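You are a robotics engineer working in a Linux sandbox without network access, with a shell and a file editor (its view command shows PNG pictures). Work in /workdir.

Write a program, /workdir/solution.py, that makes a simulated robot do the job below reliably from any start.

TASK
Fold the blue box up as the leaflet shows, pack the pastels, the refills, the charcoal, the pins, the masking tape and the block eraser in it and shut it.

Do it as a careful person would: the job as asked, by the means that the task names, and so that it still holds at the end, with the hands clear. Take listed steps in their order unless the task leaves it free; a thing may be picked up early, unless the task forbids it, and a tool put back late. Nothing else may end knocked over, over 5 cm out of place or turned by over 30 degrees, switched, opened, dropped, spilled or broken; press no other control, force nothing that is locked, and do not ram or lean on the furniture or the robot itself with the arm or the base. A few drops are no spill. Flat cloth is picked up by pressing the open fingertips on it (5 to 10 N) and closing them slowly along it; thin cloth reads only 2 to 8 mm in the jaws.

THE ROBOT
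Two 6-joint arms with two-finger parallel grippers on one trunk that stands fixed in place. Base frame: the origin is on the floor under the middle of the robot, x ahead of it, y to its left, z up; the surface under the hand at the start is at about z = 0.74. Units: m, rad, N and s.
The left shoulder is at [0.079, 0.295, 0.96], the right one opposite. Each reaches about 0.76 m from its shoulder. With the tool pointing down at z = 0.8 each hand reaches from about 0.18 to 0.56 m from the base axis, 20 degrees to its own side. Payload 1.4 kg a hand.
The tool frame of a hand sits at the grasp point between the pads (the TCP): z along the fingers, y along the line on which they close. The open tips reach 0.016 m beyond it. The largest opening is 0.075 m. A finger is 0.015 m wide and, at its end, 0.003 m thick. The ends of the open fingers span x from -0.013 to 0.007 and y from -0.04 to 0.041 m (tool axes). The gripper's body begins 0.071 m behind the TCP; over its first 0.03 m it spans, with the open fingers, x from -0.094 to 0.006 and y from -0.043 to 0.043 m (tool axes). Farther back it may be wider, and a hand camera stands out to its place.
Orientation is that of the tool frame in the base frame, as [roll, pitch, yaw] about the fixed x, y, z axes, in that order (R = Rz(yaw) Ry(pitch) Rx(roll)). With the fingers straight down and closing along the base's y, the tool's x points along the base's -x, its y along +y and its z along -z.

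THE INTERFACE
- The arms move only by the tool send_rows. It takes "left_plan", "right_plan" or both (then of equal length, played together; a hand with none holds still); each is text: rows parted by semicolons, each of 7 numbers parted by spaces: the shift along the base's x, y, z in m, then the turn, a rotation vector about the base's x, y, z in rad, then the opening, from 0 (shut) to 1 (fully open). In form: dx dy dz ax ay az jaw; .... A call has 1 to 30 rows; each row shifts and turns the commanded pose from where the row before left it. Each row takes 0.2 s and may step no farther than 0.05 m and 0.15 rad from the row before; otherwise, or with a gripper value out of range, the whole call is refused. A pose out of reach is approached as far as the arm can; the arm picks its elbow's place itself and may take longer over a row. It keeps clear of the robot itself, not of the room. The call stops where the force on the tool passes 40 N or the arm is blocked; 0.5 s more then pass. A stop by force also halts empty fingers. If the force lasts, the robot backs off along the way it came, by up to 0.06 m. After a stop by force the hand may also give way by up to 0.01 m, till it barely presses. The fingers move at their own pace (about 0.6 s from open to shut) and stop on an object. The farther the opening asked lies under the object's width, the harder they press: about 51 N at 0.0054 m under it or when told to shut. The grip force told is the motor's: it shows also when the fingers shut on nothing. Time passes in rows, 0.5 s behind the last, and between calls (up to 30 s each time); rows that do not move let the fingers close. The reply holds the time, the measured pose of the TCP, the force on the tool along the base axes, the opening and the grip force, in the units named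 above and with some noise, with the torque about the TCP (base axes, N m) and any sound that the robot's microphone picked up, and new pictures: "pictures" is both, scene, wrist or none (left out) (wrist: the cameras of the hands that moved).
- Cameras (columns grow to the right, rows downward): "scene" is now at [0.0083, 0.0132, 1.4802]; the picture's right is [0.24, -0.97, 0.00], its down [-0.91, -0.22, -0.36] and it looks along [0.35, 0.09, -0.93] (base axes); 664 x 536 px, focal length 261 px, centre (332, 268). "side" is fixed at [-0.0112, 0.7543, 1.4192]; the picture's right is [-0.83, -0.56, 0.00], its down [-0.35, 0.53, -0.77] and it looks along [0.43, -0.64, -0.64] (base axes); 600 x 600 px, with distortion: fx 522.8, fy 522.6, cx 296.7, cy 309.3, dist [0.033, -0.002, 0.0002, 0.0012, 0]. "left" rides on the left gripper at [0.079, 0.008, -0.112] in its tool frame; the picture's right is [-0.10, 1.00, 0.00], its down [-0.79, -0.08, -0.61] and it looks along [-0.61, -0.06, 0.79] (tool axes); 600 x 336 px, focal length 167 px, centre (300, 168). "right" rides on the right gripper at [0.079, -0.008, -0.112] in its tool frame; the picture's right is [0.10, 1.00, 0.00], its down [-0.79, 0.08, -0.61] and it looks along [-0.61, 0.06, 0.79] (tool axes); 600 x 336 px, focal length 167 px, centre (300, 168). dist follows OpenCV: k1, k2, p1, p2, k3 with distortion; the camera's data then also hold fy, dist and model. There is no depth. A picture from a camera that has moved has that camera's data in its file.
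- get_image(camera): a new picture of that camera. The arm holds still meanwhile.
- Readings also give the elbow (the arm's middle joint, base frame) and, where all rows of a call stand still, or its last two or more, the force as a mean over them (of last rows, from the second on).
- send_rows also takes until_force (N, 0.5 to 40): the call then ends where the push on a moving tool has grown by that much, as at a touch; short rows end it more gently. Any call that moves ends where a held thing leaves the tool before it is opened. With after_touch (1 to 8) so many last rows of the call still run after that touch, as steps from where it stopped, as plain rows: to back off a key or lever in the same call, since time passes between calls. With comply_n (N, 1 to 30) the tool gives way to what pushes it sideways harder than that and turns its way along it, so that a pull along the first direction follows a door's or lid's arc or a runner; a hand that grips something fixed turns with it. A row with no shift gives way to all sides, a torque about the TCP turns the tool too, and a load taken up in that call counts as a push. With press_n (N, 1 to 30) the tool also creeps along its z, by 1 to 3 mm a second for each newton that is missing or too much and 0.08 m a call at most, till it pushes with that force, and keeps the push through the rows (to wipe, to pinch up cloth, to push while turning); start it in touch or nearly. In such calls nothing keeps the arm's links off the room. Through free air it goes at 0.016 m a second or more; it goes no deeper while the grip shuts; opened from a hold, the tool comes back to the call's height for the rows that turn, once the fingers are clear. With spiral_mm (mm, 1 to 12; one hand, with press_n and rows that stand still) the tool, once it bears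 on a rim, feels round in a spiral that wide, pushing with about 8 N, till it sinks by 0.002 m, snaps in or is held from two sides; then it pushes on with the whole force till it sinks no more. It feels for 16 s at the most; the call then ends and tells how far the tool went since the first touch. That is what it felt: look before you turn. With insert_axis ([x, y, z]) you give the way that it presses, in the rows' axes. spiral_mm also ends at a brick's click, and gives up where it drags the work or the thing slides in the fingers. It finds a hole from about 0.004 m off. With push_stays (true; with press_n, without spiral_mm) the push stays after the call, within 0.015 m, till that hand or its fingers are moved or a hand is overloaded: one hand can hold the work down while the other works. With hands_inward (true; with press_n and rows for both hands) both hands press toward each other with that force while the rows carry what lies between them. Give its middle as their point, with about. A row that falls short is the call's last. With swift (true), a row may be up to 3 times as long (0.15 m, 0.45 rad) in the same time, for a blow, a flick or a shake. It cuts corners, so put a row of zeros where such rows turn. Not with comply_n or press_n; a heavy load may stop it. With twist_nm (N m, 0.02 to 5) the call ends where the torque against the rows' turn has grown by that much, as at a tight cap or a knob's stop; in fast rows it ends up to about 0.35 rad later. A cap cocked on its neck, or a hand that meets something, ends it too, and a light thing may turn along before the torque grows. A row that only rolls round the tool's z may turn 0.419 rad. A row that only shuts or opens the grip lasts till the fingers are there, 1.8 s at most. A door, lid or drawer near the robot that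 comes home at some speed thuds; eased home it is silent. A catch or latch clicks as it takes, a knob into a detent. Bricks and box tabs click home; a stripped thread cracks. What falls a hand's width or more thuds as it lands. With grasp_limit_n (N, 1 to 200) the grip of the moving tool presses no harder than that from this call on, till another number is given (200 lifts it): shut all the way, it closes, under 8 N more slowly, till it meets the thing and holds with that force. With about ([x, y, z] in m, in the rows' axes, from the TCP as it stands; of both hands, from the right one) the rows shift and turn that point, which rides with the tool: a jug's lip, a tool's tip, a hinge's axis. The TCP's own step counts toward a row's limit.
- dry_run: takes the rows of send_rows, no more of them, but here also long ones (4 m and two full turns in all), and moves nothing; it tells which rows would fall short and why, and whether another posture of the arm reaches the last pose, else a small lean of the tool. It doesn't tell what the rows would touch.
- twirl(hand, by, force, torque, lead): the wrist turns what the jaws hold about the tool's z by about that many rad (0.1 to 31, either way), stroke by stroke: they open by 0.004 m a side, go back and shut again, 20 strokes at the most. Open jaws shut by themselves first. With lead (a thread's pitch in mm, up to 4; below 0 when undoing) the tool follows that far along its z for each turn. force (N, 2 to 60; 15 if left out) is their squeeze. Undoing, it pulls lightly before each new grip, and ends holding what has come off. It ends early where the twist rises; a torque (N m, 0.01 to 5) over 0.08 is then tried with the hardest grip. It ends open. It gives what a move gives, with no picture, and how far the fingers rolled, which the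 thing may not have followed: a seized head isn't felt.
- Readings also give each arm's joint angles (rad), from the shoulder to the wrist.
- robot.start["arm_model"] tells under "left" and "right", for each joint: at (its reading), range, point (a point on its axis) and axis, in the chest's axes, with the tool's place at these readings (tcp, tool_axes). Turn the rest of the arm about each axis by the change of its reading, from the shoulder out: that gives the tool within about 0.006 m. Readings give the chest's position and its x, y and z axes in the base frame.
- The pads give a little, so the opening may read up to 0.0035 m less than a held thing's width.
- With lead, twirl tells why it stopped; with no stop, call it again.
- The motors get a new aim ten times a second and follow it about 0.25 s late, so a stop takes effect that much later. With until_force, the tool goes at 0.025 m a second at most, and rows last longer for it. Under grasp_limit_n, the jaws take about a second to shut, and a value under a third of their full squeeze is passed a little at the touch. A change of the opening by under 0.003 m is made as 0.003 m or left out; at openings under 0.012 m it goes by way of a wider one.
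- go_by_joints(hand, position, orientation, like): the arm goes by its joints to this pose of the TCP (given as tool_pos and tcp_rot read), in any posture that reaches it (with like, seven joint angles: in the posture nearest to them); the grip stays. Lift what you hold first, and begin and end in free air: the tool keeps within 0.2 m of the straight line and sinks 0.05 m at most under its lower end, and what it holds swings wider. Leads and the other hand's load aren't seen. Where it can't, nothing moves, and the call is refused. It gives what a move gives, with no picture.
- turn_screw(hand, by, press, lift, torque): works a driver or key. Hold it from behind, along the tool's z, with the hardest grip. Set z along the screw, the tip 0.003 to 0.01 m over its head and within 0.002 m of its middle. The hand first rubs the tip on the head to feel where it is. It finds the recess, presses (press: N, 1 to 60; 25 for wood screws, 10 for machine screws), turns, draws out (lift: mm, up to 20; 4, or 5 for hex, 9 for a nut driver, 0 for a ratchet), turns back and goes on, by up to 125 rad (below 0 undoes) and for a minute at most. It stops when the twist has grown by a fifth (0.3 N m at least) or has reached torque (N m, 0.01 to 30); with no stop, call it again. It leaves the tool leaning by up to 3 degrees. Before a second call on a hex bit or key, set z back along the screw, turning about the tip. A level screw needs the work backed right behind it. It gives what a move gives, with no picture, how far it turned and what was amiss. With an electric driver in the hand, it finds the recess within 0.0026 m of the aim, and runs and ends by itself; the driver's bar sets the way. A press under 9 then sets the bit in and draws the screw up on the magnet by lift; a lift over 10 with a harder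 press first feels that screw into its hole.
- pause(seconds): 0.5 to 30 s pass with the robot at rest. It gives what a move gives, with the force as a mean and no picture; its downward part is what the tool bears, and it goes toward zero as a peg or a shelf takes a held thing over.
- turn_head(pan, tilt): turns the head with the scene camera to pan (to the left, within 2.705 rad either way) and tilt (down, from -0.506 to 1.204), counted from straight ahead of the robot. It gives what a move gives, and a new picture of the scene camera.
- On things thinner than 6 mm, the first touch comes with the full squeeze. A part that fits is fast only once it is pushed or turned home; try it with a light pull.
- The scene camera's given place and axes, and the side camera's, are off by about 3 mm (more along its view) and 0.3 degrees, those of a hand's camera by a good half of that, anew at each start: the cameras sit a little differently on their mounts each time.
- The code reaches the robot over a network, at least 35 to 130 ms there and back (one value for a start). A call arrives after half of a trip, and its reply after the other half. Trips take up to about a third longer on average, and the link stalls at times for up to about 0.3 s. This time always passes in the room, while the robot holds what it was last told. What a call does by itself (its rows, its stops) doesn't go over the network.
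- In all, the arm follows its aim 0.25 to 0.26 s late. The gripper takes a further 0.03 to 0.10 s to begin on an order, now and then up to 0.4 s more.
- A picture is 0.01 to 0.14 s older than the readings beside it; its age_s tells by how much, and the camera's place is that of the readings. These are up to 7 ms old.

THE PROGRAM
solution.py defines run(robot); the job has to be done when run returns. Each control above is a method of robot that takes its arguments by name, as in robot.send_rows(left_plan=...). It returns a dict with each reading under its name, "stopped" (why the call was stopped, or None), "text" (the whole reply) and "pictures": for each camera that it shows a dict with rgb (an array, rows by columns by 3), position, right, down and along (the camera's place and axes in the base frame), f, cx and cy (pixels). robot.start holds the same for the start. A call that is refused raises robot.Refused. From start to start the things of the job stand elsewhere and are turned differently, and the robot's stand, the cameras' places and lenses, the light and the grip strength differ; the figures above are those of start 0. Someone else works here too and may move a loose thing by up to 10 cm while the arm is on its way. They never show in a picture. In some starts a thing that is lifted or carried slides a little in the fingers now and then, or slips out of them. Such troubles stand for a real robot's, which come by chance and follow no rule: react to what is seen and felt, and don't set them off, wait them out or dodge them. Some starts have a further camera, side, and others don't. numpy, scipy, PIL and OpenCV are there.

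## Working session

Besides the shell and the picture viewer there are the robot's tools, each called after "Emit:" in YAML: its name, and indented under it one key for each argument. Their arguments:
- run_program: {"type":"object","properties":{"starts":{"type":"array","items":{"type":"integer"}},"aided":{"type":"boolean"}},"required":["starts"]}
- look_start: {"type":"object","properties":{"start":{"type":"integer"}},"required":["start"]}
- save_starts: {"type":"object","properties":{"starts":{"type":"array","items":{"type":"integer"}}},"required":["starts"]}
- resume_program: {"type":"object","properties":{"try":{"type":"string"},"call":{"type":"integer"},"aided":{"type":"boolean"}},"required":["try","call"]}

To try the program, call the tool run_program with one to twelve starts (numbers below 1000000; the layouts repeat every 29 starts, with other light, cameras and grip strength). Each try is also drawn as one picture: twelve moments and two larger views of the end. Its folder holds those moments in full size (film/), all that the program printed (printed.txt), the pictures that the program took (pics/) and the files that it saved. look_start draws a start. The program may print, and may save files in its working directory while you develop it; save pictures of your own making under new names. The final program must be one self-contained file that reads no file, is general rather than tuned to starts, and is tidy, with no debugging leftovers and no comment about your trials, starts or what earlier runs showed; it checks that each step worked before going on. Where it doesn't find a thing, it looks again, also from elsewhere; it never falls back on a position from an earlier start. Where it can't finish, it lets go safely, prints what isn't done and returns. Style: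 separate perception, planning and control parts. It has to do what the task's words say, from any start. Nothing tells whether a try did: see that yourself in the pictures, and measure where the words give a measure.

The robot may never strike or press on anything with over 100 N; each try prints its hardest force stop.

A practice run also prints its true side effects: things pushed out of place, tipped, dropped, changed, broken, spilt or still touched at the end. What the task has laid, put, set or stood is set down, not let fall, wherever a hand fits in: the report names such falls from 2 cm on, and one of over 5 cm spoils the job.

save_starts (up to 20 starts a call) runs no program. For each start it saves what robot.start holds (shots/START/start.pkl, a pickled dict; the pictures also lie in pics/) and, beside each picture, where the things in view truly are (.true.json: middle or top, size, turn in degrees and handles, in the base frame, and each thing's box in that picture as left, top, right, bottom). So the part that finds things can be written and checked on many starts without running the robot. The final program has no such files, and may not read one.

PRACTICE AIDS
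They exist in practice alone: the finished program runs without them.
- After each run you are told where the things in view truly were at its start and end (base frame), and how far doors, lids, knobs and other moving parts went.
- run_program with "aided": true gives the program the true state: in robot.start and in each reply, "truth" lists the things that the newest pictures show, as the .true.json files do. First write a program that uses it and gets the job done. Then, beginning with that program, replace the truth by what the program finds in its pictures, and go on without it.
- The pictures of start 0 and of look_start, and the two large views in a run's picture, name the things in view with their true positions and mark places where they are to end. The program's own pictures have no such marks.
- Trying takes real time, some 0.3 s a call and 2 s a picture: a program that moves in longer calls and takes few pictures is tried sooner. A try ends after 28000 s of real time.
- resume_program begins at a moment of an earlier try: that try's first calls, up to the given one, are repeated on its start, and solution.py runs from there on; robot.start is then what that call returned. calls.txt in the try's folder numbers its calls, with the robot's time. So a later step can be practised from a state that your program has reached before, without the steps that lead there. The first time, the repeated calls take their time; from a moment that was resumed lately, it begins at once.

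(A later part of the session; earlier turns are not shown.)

View /workdir/runs/118_start204/film.png

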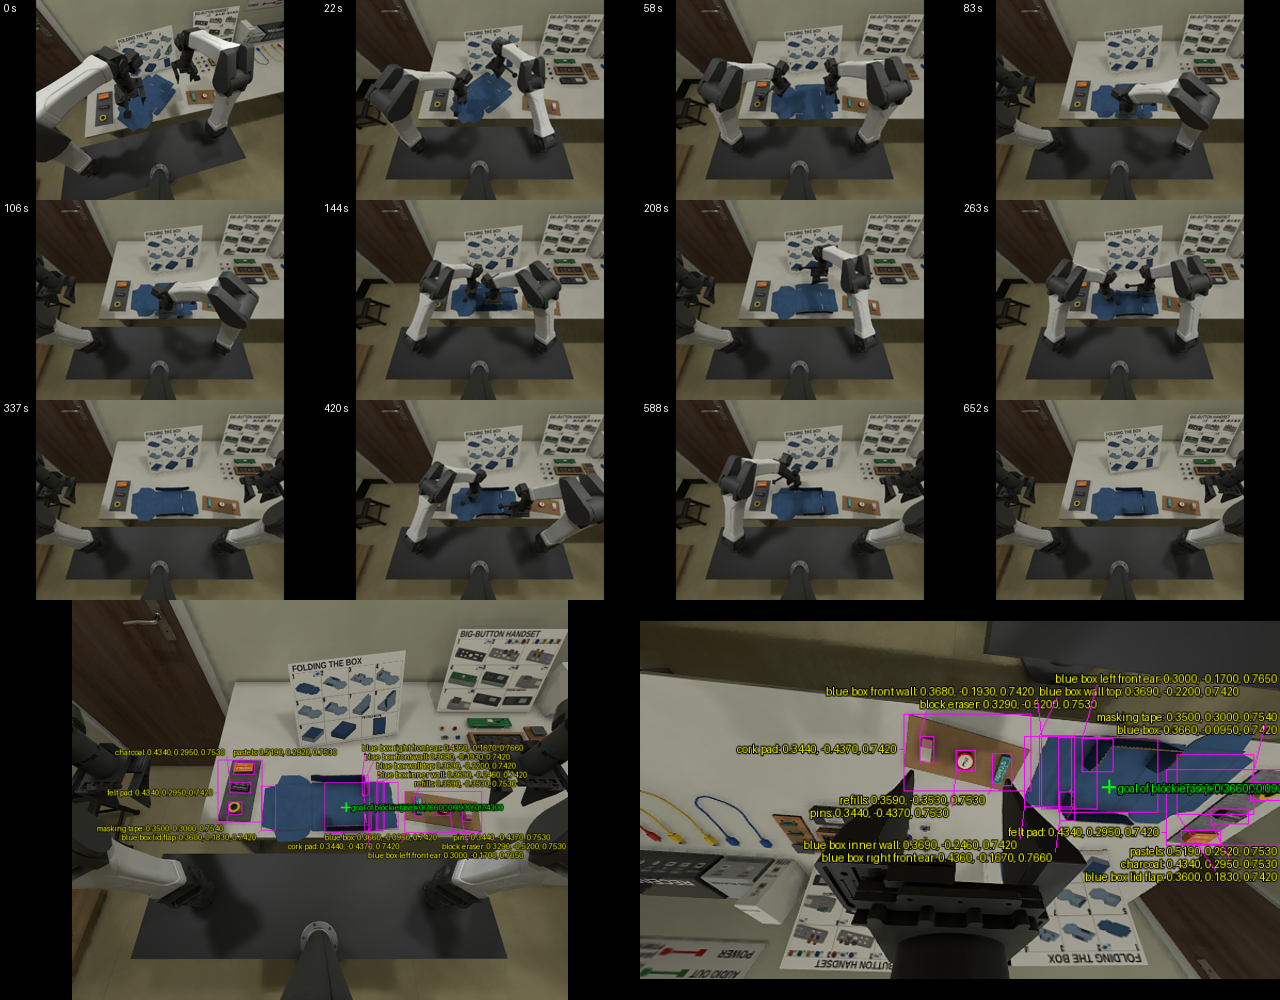

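```bash
cd /workdir; ls runs/118_start204; tail -85 runs/118_start204/calls.txt | cut -c1-200; cat d2/hooks.py
```

```text
calls.txt
film
film.png
pics
printed.txt
solution.py
219 467.3 s send_rows
220 467.4 s get_image
221 468.6 s send_rows
222 469.6 s send_rows
223 471.4 s send_rows
224 478.0 s send_rows
225 481.5 s send_rows
226 484.1 s send_rows
227 485.9 s send_rows
228 489.1 s send_rows
229 491.2 s send_rows
230 495.4 s send_rows
231 499.7 s send_rows
232 499.8 s get_image
233 505.0 s send_rows
234 510.9 s send_rows
235 511.0 s get_image
236 512.5 s send_rows
237 513.8 s send_rows
238 515.0 s send_rows
239 519.8 s send_rows
240 519.8 s get_image
241 521.1 s send_rows
242 522.9 s send_rows
243 529.5 s send_rows
244 533.4 s send_rows
245 536.4 s send_rows
246 538.2 s send_rows
247 542.4 s send_rows
248 544.5 s send_rows
249 548.3 s send_rows
250 548.3 s get_image
251 552.3 s send_rows
252 552.3 s get_image
253 553.8 s send_rows
254 554.7 s send_rows
255 555.8 s send_rows
256 557.4 s send_rows
257 558.2 s send_rows
258 560.4 s send_rows
259 564.0 s send_rows
260 569.1 s send_rows
261 569.1 s get_image
262 572.6 s send_rows
263 572.6 s get_image
264 574.1 s send_rows
265 575.0 s send_rows
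266 576.0 s send_rows
267 577.4 s send_rows
268 579.5 s send_rows
269 583.1 s send_rows
270 588.2 s send_rows
271 588.3 s get_image
272 591.7 s send_rows
273 591.8 s get_image
274 593.3 s send_rows
275 594.2 s send_rows
276 595.2 s send_rows
277 596.9 s send_rows
278 599.0 s send_rows
279 602.6 s send_rows
280 607.8 s send_rows
281 607.9 s get_image
282 611.4 s send_rows
283 611.5 s get_image
284 612.9 s send_rows
285 613.9 s send_rows
286 614.9 s send_rows
287 616.2 s send_rows
288 617.1 s send_rows
289 619.3 s send_rows
290 622.9 s send_rows
291 628.0 s send_rows
292 628.1 s get_image
293 631.6 s send_rows
294 631.6 s get_image
295 633.1 s send_rows
296 634.0 s send_rows
297 635.0 s send_rows
298 636.8 s send_rows
299 639.0 s send_rows
300 642.5 s send_rows
301 647.7 s send_rows
302 647.8 s get_image
303 652.4 s send_rows


# ---- development hooks
import pickle as _pk, time as _tm, traceback as _tb
_TN={'near':'left side','far':'right side','front':'front wall','top':'wall top','inner':'inner wall','back':'back wall','lid':'lid','flap':'lid flap'}
for _n,_m in(('near','left'),('far','right')): _TN.update({_n+' front ear':_m+' front ear',_n+' back ear':_m+' back ear',_n+' wing':_m+' lid wing'})
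_S=dict(n=0,t=0,truth={},log=[],seen={},line=[],cell=None)
def _ab(n): return ''.join(w[0] for w in n.split()) if ' ' in n else n[:3]
def _say(*a):
    with open('trace.txt','a') as f: print('#%d'%_S['n'],*a,file=f)
_call=Rig.call
def call(s,control,**a):
    r=_call(s,control,**a); _S['n']+=1; _S['t']=r.get('time_s',_S['t']); _S['F']={h:r[h+'_ft_force'] for h in HANDS} if 'left_ft_force' in r else _S.get('F')
    if 'left_grip_force' in r: _S['G']={h:r[h+'_grip_force'] for h in HANDS}
    if r.get('truth'): _S['truth']={t['name']:t for t in r['truth']}
    if control=='send_rows' and _S.get('F') and max(np.linalg.norm(f) for f in _S['F'].values())>33: _say('FORCE',_where(),_S['F'])
    if r.get('heard'): _say('HEARD',r['heard'])
    if r.get('stopped'): _say('STOP',_where(),r['stopped'][:100])
    if any('out of reach' in k for k in r): _say('SHORT',_where(),[(k,r[k]) for k in r if 'out of reach' in k],len(str(a.get('left_plan') or a.get('right_plan')).split(';')),'rows; apart %.0f'%apart(*(arm_balls(s.belief.chains[h],*s.postures()[h]) for h in HANDS)),[s.arms[h].angles.round(3).tolist() for h in HANDS])
    return r
Rig.call=call
def _where():
    fr=[f for f in _tb.extract_stack() if f.name in _SK]; return '%s:%d'%(fr[-1].name,fr[-1].lineno) if fr else ''
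_SK='drag slide pinch_up sweep_over turn_ear crack_strip tuck_strip press_home hold_front_wall lift_lid push_lid_up close_lid prepare measure get_ready let_go unhold fetch stow pack find_items come_over set_down look_inside hand_views head_views'.split()
def _tru(n): return _S['truth'].get('blue box '+_TN[n],{}).get('now')
def _cmp(cell,names):
    b=cell.box; t=_S['truth'].get('blue box'); o='box %.0f,%.0f,%.0f'%(b.x,b.y,b.yaw)
    if t: o+=' (err %.1f,%.1f,%.1f%s)'%(b.x-t['centre'][0]*1e3,b.y-t['centre'][1]*1e3,wrap(b.yaw-t['yaw'],180),' tilt %d'%t['tilt'] if t.get('tilt') else '')
    for n in CREASES:
        x=_tru(n)
        if n in names or x is not None and abs(x-b.angles[n])>5: o+=' %s%s=%.0f'%('' if n in names else '!',_ab(n),b.angles[n])+('' if x is None else '/%.0f'%x)
    return o
_view=Workcell.view
def view(s,name):
    pic=s.rig.call('get_image',camera=name)['pictures'][name]; v=View(name,pic,s.belief,s.rig.postures()); v.rec=dict(name=name,pic=pic,post=s.rig.postures(),n=_S['n'],truth=_S['truth'],tag=_where(),mean=s.belief.mean.copy()); _S['log'].append(v.rec); return v
Workcell.view=view
_obs=Workcell.observe
def observe(s,views,**o):
    pre=(s.belief.mean.copy(),s.belief.cover.astype(np.float64)); fit=_obs(s,views,**o); R=o.get('ranges') or {}
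    views[-1].rec.update(pre=pre,opts=o,count=len(views),fit=fit.values,post_mean=s.belief.mean.copy())
    _say('  see',_where(),'+'.join(v.name[0] for v in views),'%d/%d'%(fit.found.sum(),len(fit.found)),_cmp(s,R),' '.join('s%.2f'%fit.support(n) for n in R)); return fit
Workcell.observe=observe
_arr=Planner.arrange
def arrange(s,ways,*a,**k):
    p=_arr(s,ways,*a,**k); w=p.way
    _say(type(ways[0]).__name__,getattr(ways[0],'name',''),'room %.0f'%p.room,w and ' '.join('%s=%s'%(k,v if k=='hand' else round(float(v))) for k,v in vars(w).items() if k in('hand','offset','sense','tilt','first','roll','peak','turn','cost')),w and hasattr(w,'grasp') and 'grasp %.0f t%.0f r%.0f s%.0f'%(w.grasp.turn,w.grasp.tilt,w.grasp.roll,w.grasp.spare) or '','' if not p.hold else 'hold %.0f,%.0f'%tuple(apply(p.hold.pose,TIP_CORNER)[:2]),'' if not p.grip else '-> %.0f,%.0f,%.0f by %s'%(p.box.x,p.box.y,p.box.yaw,type(p.grip).__name__)); return p
Planner.arrange=arrange
def _dump(o):
    if type(o).__name__ in('Workcell','Rig','Arm','Chain','Belief','Ground','Camera','Box'): return('@',type(o).__name__,_dump({k:({} if k=='first_sight' else v) for k,v in o.__dict__.items() if k!='robot'}))
    if type(o).__name__=='Waypoint': return('@w',tuple(o))
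    if isinstance(o,dict): return{('@i'+k.name if isinstance(k,Item) else k):_dump(v) for k,v in o.items()}
    if type(o) in(list,tuple): return type(o)(_dump(v) for v in o)
    return o
def _load(o):
    if isinstance(o,tuple) and o and isinstance(o[0],str) and o[0]=='@w': return Waypoint(*o[1])
    if isinstance(o,tuple) and o and isinstance(o[0],str) and o[0]=='@': x=object.__new__(globals()[o[1]]); x.__dict__.update(_load(o[2])); return x
    if isinstance(o,dict): return{({'@i'+i.name:i for i in ITEMS}.get(k,k)):_load(v) for k,v in o.items()}
    if type(o) in(list,tuple): return type(o)(_load(v) for v in o)
    return o
_STATES={}
def _mark(cell): _STATES[_S['n']]=_pk.dumps((_S['step'],_dump(cell)))
_att=attempt
def attempt(cell,ranges,skill,*a):
    _mark(cell); n0=_S['n']
    def wrapped(cell,*a):
        try: skill(cell,*a)
        except Trouble as e: _say('TROUBLE',type(e).__name__,str(e)[:80]); _S['line'].append('[%s %s]'%(type(e).__name__,str(e)[:60])); raise
    r=_att(cell,ranges,wrapped,*a)
    _say('=> @%d'%n0,skill.__name__,a,_cmp(cell,ranges))
    _S['line'].append(skill.__name__[:2]+':'+','.join('%.0f'%cell.box.angles[n]+('' if _tru(n) is None or abs(_tru(n)-cell.box.angles[n])<3 else '/%.0f'%_tru(n)) for n in ranges))
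    if AID: cell.belief.expect_angles({n:_tru(n) for n in CREASES if _tru(n) is not None and abs(_tru(n)-cell.box.angles[n])>4},1.5)
    return r
_go=Rig.move
def move(s,paths,**o):
    n=len(list(paths.values())[0])
    if FINE and n>FINE and _where().split(':')[0] in WATCH:
        for k in range(0,n,FINE): move(s,{h:p[k:k+FINE] for h,p in paths.items()},**{**o,'dwell':o.get('dwell',0)*(k+FINE>=n)})
        return
    try: _go(s,paths,**o)
    finally:
        w=_where(); cell=_S['cell']; F=_S['F']
        if w.split(':')[0] in WATCH:
            for cam in CAMS:
                cam={'w':list(paths)[0],'o':OTHER[list(paths)[0]]}.get(cam,cam); _S['log'].append(dict(name=cam,pic=s.call('get_image',camera=cam)['pictures'][cam],n=_S['n'],truth=_S['truth'],tag=w,watch=1))
            t=_S['truth']; b=t.get('blue box'); to=invert(cell.box.pose); out=''
            for h in paths:
                a=s.arms[h]; out+=' |%s '%h[0]+' '.join('%.0f,%.0f,%.1f'%tuple(apply(to@s.tool(h),[-1.5,k*a.gap/2,16.5])) for k in((1,-1) if a.gap>2 else (0,)))+' g%.1f G%.0f'%(a.gap,_S['G'][h])+' F%.0f,%.0f,%.0f'%tuple(F[h])
            if b: out+=' |box %.0f,%.0f,%.0f y%.0f t%.0f'%(*np.array(b['centre'])*1e3,b['yaw'],b.get('tilt',0))
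            ch={n:_tru(n) for n in CREASES if _tru(n) is not None and abs(_tru(n)-_S['seen'].get(n,0))>0.9}; _S['seen'].update(ch)
            for i in ITEMS:
                x=t.get(i.name); x=x and '%.0f,%.0f,%.0f y%.0f t%.0f'%(*np.array(x['centre'])*1e3,x['yaw'],x.get('tilt',0))
                if x and x!=_S['seen'].setdefault(i.name,x): _S['seen'][i.name]=x; out+=' %s %s'%(i.name[:3],x)
            _say('    ',w,out,' '.join('%s=%.0f'%(_ab(n),x) for n,x in ch.items()))
Rig.move=move
_ls=Arm.learn_sag
def learn_sag(s,t):
    _S.setdefault('sag',[]).append((s.hand,_S['n'],_where(),s.angles.copy(),s.commanded.copy(),s.expected.copy(),s.aimed.copy(),s.sag.copy(),s.wanted.copy(),s.wrench.copy())); _ls(s,t)
Arm.learn_sag=learn_sag
_lag=Sweep.lag
def lag(s,t,a):
    r=_lag(s,t,a)
    if r>4 or a==s.peak and _S.get('lagn')!=_S['n']: _say('  lag',s.name,'%.0f: %.1f'%(a,r)); _S['lagn']=_S['n']
    return r
Sweep.lag=lag
FINE=0; AID=False; WATCH=(); CAMS=('w',); RESUME=None; UNTIL=99; SKIP=()
def run(robot):
    global RESUME
    t0=_tm.process_time(); first=0
    if isinstance(RESUME,list):
        def _d(r):
            c=_load(_pk.loads(_pk.load(open('/workdir/runs/%s/states.pkl'%r[0],'rb'))[r[1]])[1])
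            return sum(abs(c.rig.arms[h].angles-np.array(robot.start[h+'_joint angles'])[JOINTS]).sum() for h in HANDS)
        RESUME=min(RESUME,key=_d)
    try:
        if RESUME:
            first,d=_pk.loads(_pk.load(open('/workdir/runs/%s/states.pkl'%RESUME[0],'rb'))[RESUME[1]]); cell=_S['cell']=_load(d); cell.rig.robot=robot; _S['n']=RESUME[1]
            for h in HANDS:
                a=cell.rig.arms[h]; a.chain=cell.belief.chains[h]
                if a.commanded.shape==(6,): a.commanded=a.chain.forward(a.commanded)[0]
            cell.rig.belief=cell.belief; cell.__dict__.setdefault('loose',{}); cell.__dict__.setdefault('packed',{}); cell.__dict__.setdefault('first_sight',{})
            if len(RESUME)>2: first=RESUME[2]
        else: cell=_S['cell']=Workcell(robot); cell.get_ready()
        for k,st in enumerate(STEPS):
            if k<first or k>UNTIL or k in SKIP: continue
            _S['step']=k; _say('STEP',k,st[0]); _S['line'].append('| %d@%d'%(k,_S['n'])); _mark(cell)
            if not carry_out(cell,*st[1:]): _S['line'].append('FAILED'); break
        else: _S['step']=min(UNTIL,k)+1; _mark(cell); _S['line'].append('| END@%d'%_S['n'])
        cell.park(*HANDS)
    except (Trouble,Unfinished) as e: _S['line'].append('STOPPED %r'%e); cell.let_go()
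    except Exception: print(_tb.format_exc()[-900:])
    finally:
        print(' '.join(_S['line']),'t=%.0f cpu=%.0f'%(_S['t'],_tm.process_time()-t0)); _pk.dump(_STATES,open('states.pkl','wb')); _pk.dump(_S['log'],open('log.pkl','wb')); _pk.dump(_S.get('sag'),open('sag.pkl','wb'))
_abt=Belief.absorb_touch
def absorb_touch(s,hand,angles,at,height):
    a=apply(s.tool_pose(hand,angles),at)[2]-height; _abt(s,hand,angles,at,height); _say('  touch',_where(),hand[0],'%.1f -> %.1f'%(a,apply(s.tool_pose(hand,angles),at)[2]-height),'mount',s.mean[s.PARTS[hand]][-6:-3].round(1),'F %.0f'%_S['F'][hand][2])
Belief.absorb_touch=absorb_touch

AID_ITEMS=False
def _spot(name):
    t=_S['truth'].get(name)
    return None if not t else frame(about(Z,t['yaw']),np.array(t['centre'])*1e3-t['size'][2]*500*Z)
_li=locate_item
def locate_item(view,item,*a,**k):
    got=_li(view,item,*a,**k); true=_spot(item.name); cell=_S['cell']; t=_S['truth'].get(item.name) or {}
    view.rec.setdefault('items',[]).append((item.name,[x for x in a if isinstance(x,np.ndarray)],got)); view.rec['box']=cell.belief.mean[Belief.BOX].copy()
    if view.name!='scene' or item not in cell.loose or got is None or length(got[:2,3]-cell.loose[item][:2,3])>8:
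        r=invert(cell.box.pose)@got if got is not None else None
        _say('  item',view.name[0],item.name,'none' if got is None else '%.0f,%.0f,%.0f y%.0f'%(*got[:3,3],heading(got[:2,0]))+(' in %.0f,%.0f y%.0f'%(*r[:2,3],wrap(heading(r[:2,0]),180)) if is_inside(r) else ''),'' if true is None else 'true %.0f,%.0f,%.0f y%.0f t%.0f'%(*true[:3,3],t['yaw'],t.get('tilt',0)))
    return true if AID_ITEMS else got
_stow=stow
def stow(cell,item,sure):
    _mark(cell); n0=_S['n']
    try: _stow(cell,item,sure)
    except Trouble as e: _say('TROUBLE',type(e).__name__,str(e)[:80]); _S['line'].append('[%s %s]'%(type(e).__name__,str(e)[:60])); raise
    s=cell.packed.get(item); o='out' if s is None else '%+.0f%+.0f y%.0f'%(*(s[:2,3]-item.slot),offset(item,s,item.home)[1])
    _say('=> @%d'%n0,'stow',item.name,o); _S['line'].append(item.name[:3]+':'+o)
_sink=Workcell.sink
def sink(s,hand,w):
    _sink(s,hand,w); _say('  sink',_where(),'tip %.0f,%.0f,%.1f'%tuple(apply(s.tool(hand),TIP)),'F %.0f G %.0f g %.1f'%(_S['F'][hand][2],_S['G'][hand],s.rig.arms[hand].gap),'top=%s inn=%s lid=%s'%(_tru('top'),_tru('inner'),_tru('lid')))
Workcell.sink=sink
```

```bash
cd /workdir; ls runs/118_start204/pics | grep png | tail -16; python3 - <<'P'
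import glob,cv2,numpy as np
fs=sorted(glob.glob('runs/118_start204/pics/*.png'))[-12:-4]
ims=[cv2.resize(cv2.imread(f),(600,336)) for f in fs]
for im,f in zip(ims,fs): cv2.putText(im,f.split('/')[-1],(5,20),0,0.6,(0,255,255),1)
cv2.imwrite('tmp/w.png',np.vstack([np.hstack(ims[i:i+2]) for i in range(0,8,2)]))
P
cat src/g_workcell.py
```

```text
253_left.png
259_right.png
273_right.png
276_left.png
281_right.png
292_left.png
294_left.png
304_left.png
306_left.png
315_left.png
317_left.png
325_left.png
327_left.png
337_left.png
339_left.png
347_left.png
class Lost(Trouble):
    """The box is not where it was last seen."""


class Unfinished(Exception):
    """The job cannot go on."""


class Workcell:
    """Ties looking, planning and moving together.  Its waypoints are in the box frame."""

    def __init__(self, robot):
        self.rig = Rig(robot)
        self.belief = self.rig.belief
        self.ground = None
        self.hand_cameras = {}      # in the tool frame, each with its pixels that the fingers leave free
        self.holds = {}             # the waypoint with which a hand holds the box
        self.loose = {}             # where the items outside the box were last seen, in the base frame
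        self.packed = {}            # and those inside, in the box frame
        self.first_sight = {}       # of each item: the picture, and its spot there

    @property
    def box(self):
        return self.belief.box

    @property
    def planner(self):
        return Planner(self.belief, self.ground)

    def tool(self, hand):
        return invert(self.box.pose) @ self.rig.tool(hand)

    @property
    def spots(self):
        return {**{item: invert(self.box.pose) @ spot for item, spot in self.loose.items()}, **self.packed}

    # ---- moving

    def go(self, hand, *waypoints, **options):
        """A hand that holds the box meanwhile leans against what the other one pushes."""
        paths = {hand: [waypoint.on(self.box) for waypoint in waypoints]}
        for holder, hold in self.holds.items():
            paths.setdefault(holder, [
                hold._replace(pose=self.rig.aim(holder), force=hold.force - waypoint.force * [0.8, 0.8, 0])
                for waypoint in paths[hand]])
        self.rig.move(paths, **options)

    def go_both(self, pairs, **options):
        self.rig.move({hand: [waypoint.on(self.box) for waypoint in path]
                       for hand, path in zip(HANDS, zip(*pairs))}, **options)

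    def place(self, hand, *waypoints, **options):
        """Go through free air and come to rest right on the last waypoint."""
        self.go(hand, *waypoints, dwell=1, **options)
        self.rig.settle(hand)

    def touch(self, hand, waypoint):
        """Feel for the surface under a waypoint, which tells how high the fingertips truly are."""
        arm, height = self.rig.arms[hand], TABLE + apply(waypoint.pose, waypoint.at)[2]
        for _ in range(3):
            self.go(hand, waypoint.shifted(z=-5), step=5, dwell=1)
            short = apply(self.rig.tool(hand), waypoint.at)[2] - (height - 5)
            self.belief.absorb_touch(hand, arm.angles, waypoint.at, height - 0.25 * max(short, 0))
            arm.goal = None
            if short > 2:
                break

    def shut(self, hand, waypoint, force):
        """The gap at which the fingers come to rest."""
        arm = self.rig.arms[hand]
        self.go(hand, waypoint, sudden=True, dwell=4, grasp_limit_n=force)
        before = np.inf
        while 12 < arm.gap < before - 0.7:
            before = arm.gap
            self.go(hand, waypoint, dwell=1)
        return arm.gap

    def sink(self, hand, waypoint):
        """Press down toward a waypoint, never aiming far below where the tool has got to."""
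        for _ in range(6):
            above = self.tool(hand)[2, 3] - waypoint.pose[2, 3]
            self.go(hand, waypoint._replace(pose=waypoint.shifted(z=max(above - 3, 0)).pose), dwell=1)
            if above < 3:
                break

    def release(self, hand, waypoint, *onward):
        least = min(self.rig.arms[hand].gap + 7, OPEN)
        self.go(hand, *(w.opened(max(w.gap, least)) for w in (waypoint,) * 3 + onward),
                sudden=True, grasp_limit_n=200)

    def travel(self, goals, **options):
        """To these waypoints, given in the base frame, by the joints."""
        self.rig.swing({hand: self.planner.route(hand, self.rig.postures(),
                                                 self.rig.readings_for(hand, goal.pose), goal.gap)
                        for hand, goal in goals.items()}, goals, **options)

    def park(self, *hands):
        for hand in hands:
            if length(difference(self.rig.tool(hand), PARKED[hand].pose)[:3]) > 40:
                self.travel({hand: PARKED[hand]})

    def approach(self, hand, waypoint, **options):
        """Bring a hand near its work and see from there how the box lies."""
        if OTHER[hand] not in self.holds:
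            self.park(OTHER[hand])
        self.travel({hand: waypoint.on(self.box)}, **options)
        self.look(hand)

    def hold(self, hand, waypoint):
        self.go(hand, waypoint, step=4)
        self.holds[hand] = waypoint.on(self.box)

    def hold_down(self, hand, waypoint):
        self.approach(hand, waypoint.shifted(z=HOVER))
        self.place(hand, waypoint.shifted(z=22), waypoint.shifted(z=7), step=25)
        self.touch(hand, waypoint)
        self.hold(hand, waypoint)

    def unhold(self):
        for hand in list(self.holds):
            self.park(OTHER[hand])
            del self.holds[hand]
            here = self.rig.here(hand)
            here = here.opened(here.gap or 35)
            self.rig.move({hand: [here] * 3 + [here.shifted(z=8), here.shifted(z=HOVER - 7)]},
                          sudden=True, grasp_limit_n=200)

    def let_go(self):
        """Loosen the fingers and draw the hands out, wherever they are; apart, if they block each other."""
        holders, self.holds = self.holds, {}
        for aside in (0, 20, 35, 50):
            for hand in sorted(HANDS, key=lambda hand: hand in holders):
                here = self.rig.here(hand).opened(min(self.rig.arms[hand].gap + 18, OPEN))
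                if here.pose[2, 3] < TABLE + 220:
                    out = here.shifted(*(aside * SIDE[hand] * Y - (40 - aside / 2) * here.pose[:3, 2]))
                    with suppress(Trouble):
                        self.rig.move({hand: [here] * 3 + [out, out.shifted(z=40 + aside / 2)]},
                                      step=20, sudden=True, grasp_limit_n=200)
                        self.park(hand)

    # ---- looking

    def view(self, name):
        picture = self.rig.call("get_image", camera=name)["pictures"][name]
        return View(name, picture, self.belief, self.rig.postures())

    def observe(self, views, **options):
        fit = observe_box(self.belief, views, **options)
        for arm in self.rig.arms.values():
            arm.goal = None
        return fit

    def look(self, hand, spread=3, **options):
        views = [self.view(hand)]
        self.belief.loosen(spread)
        if self.observe(views, **options).refuted:
            self.belief.loosen(12)
            if self.observe(views, reaches=(28, 16, 8, 3)).refuted:
                raise Lost("the box is not where it was")
        return views[0]

    def head_views(self):
        self.park(*HANDS)
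        for pan in (0, 0.4, -0.4):
            self.rig.call("turn_head", pan=pan, tilt=1.1)
            yield self.view("scene")

    def hand_views(self, *places):
        for place in places:
            for hand, waypoint in self.planner.overlooks(*place):
                self.park(OTHER[hand])
                self.travel({hand: waypoint})
                yield self.view(hand)

    def find_box(self, ranges=None, swing=30):
        """Search the whole table with the head camera.  Creases with a range may be at any angle in it."""
        ranges = ranges or {}
        grid = itertools.product(*(np.linspace(low, high, 4 if len(ranges) < 3 else 2)
                                   for low, high, _ in ranges.values()))
        shapes = [self.box] + [self.box.folded(dict(zip(ranges, angles))) for angles in grid if angles]
        for view in self.head_views():
            box = locate_box(view, shapes, self.box.yaw + np.arange(-swing, swing + 1, 3))
            if box:
                self.belief.expect_place((box.x, box.y, box.yaw), 8)
                self.belief.expect_angles({name: box.angles[name] for name in ranges}, 8)
                self.observe([view], ranges=ranges)
                return view
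        raise Unfinished("the box is nowhere to be seen")

    def measure(self, ranges):
        """Find the angles of some creases, and the place of the box, with the hands off it."""
        for search in (False, True):
            if search:
                self.find_box(ranges)
            views, support = [], 0
            for _, hand, waypoint in self.planner.lookouts(ranges, self.hand_cameras):
                self.park(OTHER[hand])
                self.travel({hand: waypoint})
                views.append(self.view(hand))
                self.belief.loosen(5)
                fit = self.observe(views, ranges=ranges)
                support = fit.support() * all(self.box.angles[name] < high + 9 for name, (_, high, _) in ranges.items())
                if support > 0.78 and all(fit.support(name) > 0.55 for name in ranges):
                    return
            if support > 0.6:
                return

    def note(self, item, spot):
        self.loose.pop(item, None)
        self.packed.pop(item, None)
        if spot is not None and is_inside(invert(self.box.pose) @ spot):
            self.packed[item] = invert(self.box.pose) @ spot
        elif spot is not None:
            self.loose[item] = spot

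    def is_credible(self, view, item, spot):
        """A look-alike that lay there all along is not the item."""
        earlier, first = self.first_sight.get(item, (view, spot))
        return length(spot[:2, 3] - first[:2, 3]) < 20 or has_changed(view, earlier, spot)

    def find_items(self, wanted):
        """Search the table and the box, from the head and then from the hands, till the wanted item shows."""
        places = (self.box.x, self.box.y), (400, 300), (400, -300)
        for view in itertools.chain(self.head_views(), self.hand_views(*places)):
            for item in ITEMS:
                if item == wanted or item not in self.spots and view.name == "scene":
                    spot = locate_item(view, item, self.ground, credible=partial(self.is_credible, view, item))
                    self.note(item, spot)
                    if spot is not None:
                        self.first_sight.setdefault(item, (view, spot))
            if wanted in self.spots:
                return True
        return False

    def look_inside(self):
        """Note which items have moved in the box, and tell which don't show there."""
        items, known = ITEMS, dict(self.packed)
        for view in self.hand_views((self.box.x, self.box.y)):
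            self.belief.loosen(3)
            self.observe([view])
            items = [item for item in items if not self.see_item(view, item, known.get(item, item.home))]
            if not items:
                break
        for item, spot in known.items():        # this was seen from closer by
            if item in self.packed and max(offset(item, spot, self.packed[item])) < 9:
                self.packed[item] = spot
        return items

    def see_item(self, view, item, expected):
        """Whether an item shows where it is expected, or else in the box; its spot is noted."""
        near, to_box = self.box.pose @ expected, invert(self.box.pose)
        spot = locate_item(view, item, self.ground, near,
                           lambda spot: length(spot[:2, 3] - near[:2, 3]) < 25 or is_inside(to_box @ spot))
        if spot is not None:
            self.note(item, spot)
        return spot is not None

    def get_ready(self):
        """Find the blank and the free table, and learn how the hands lie off their readings."""
        self.rig.swing({hand: [self.rig.readings_for(hand, PARKED[hand].pose)] for hand in HANDS}, PARKED)
        self.belief.expect_place((450, -50, 0), 100)
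        self.ground = survey_ground(self.find_box(swing=75), self.box)
        for number, (u, v, height, tilt, turn) in enumerate(
                [(-20, 132, 120, 15, 0), (-60, 108, 80, 30, 40), (10, 144, 70, 20, -35)]):
            goals = {}
            for hand in HANDS:
                point = apply(self.box.pose, [u, 40 + v * SIDE[hand], height])
                aimed = hand_at(point, self.belief.chains[hand].bearing(point), tilt).pose
                spun = twisted(np.r_[ZERO, aimed[:3, 2] * turn * SIDE[hand] * DEG], point) @ aimed
                goals[hand] = Waypoint(spun, OPEN)
            self.rig.swing({hand: [self.rig.readings_for(hand, goals[hand].pose)] for hand in HANDS}, goals)
            views = [self.view(hand) for hand in HANDS]
            for view in views:
                angles = self.rig.arms[view.name].angles
                observe_fingers(self.belief, view, angles)
                mount = invert(self.belief.chains[view.name].forward(angles)[0]) @ view.told.pose
                self.hand_cameras.setdefault(view.name, (replace(view.told, pose=mount), view.free))
            self.observe(views, reaches=(8, 4) if number else (25, 15, 8, 4))
```

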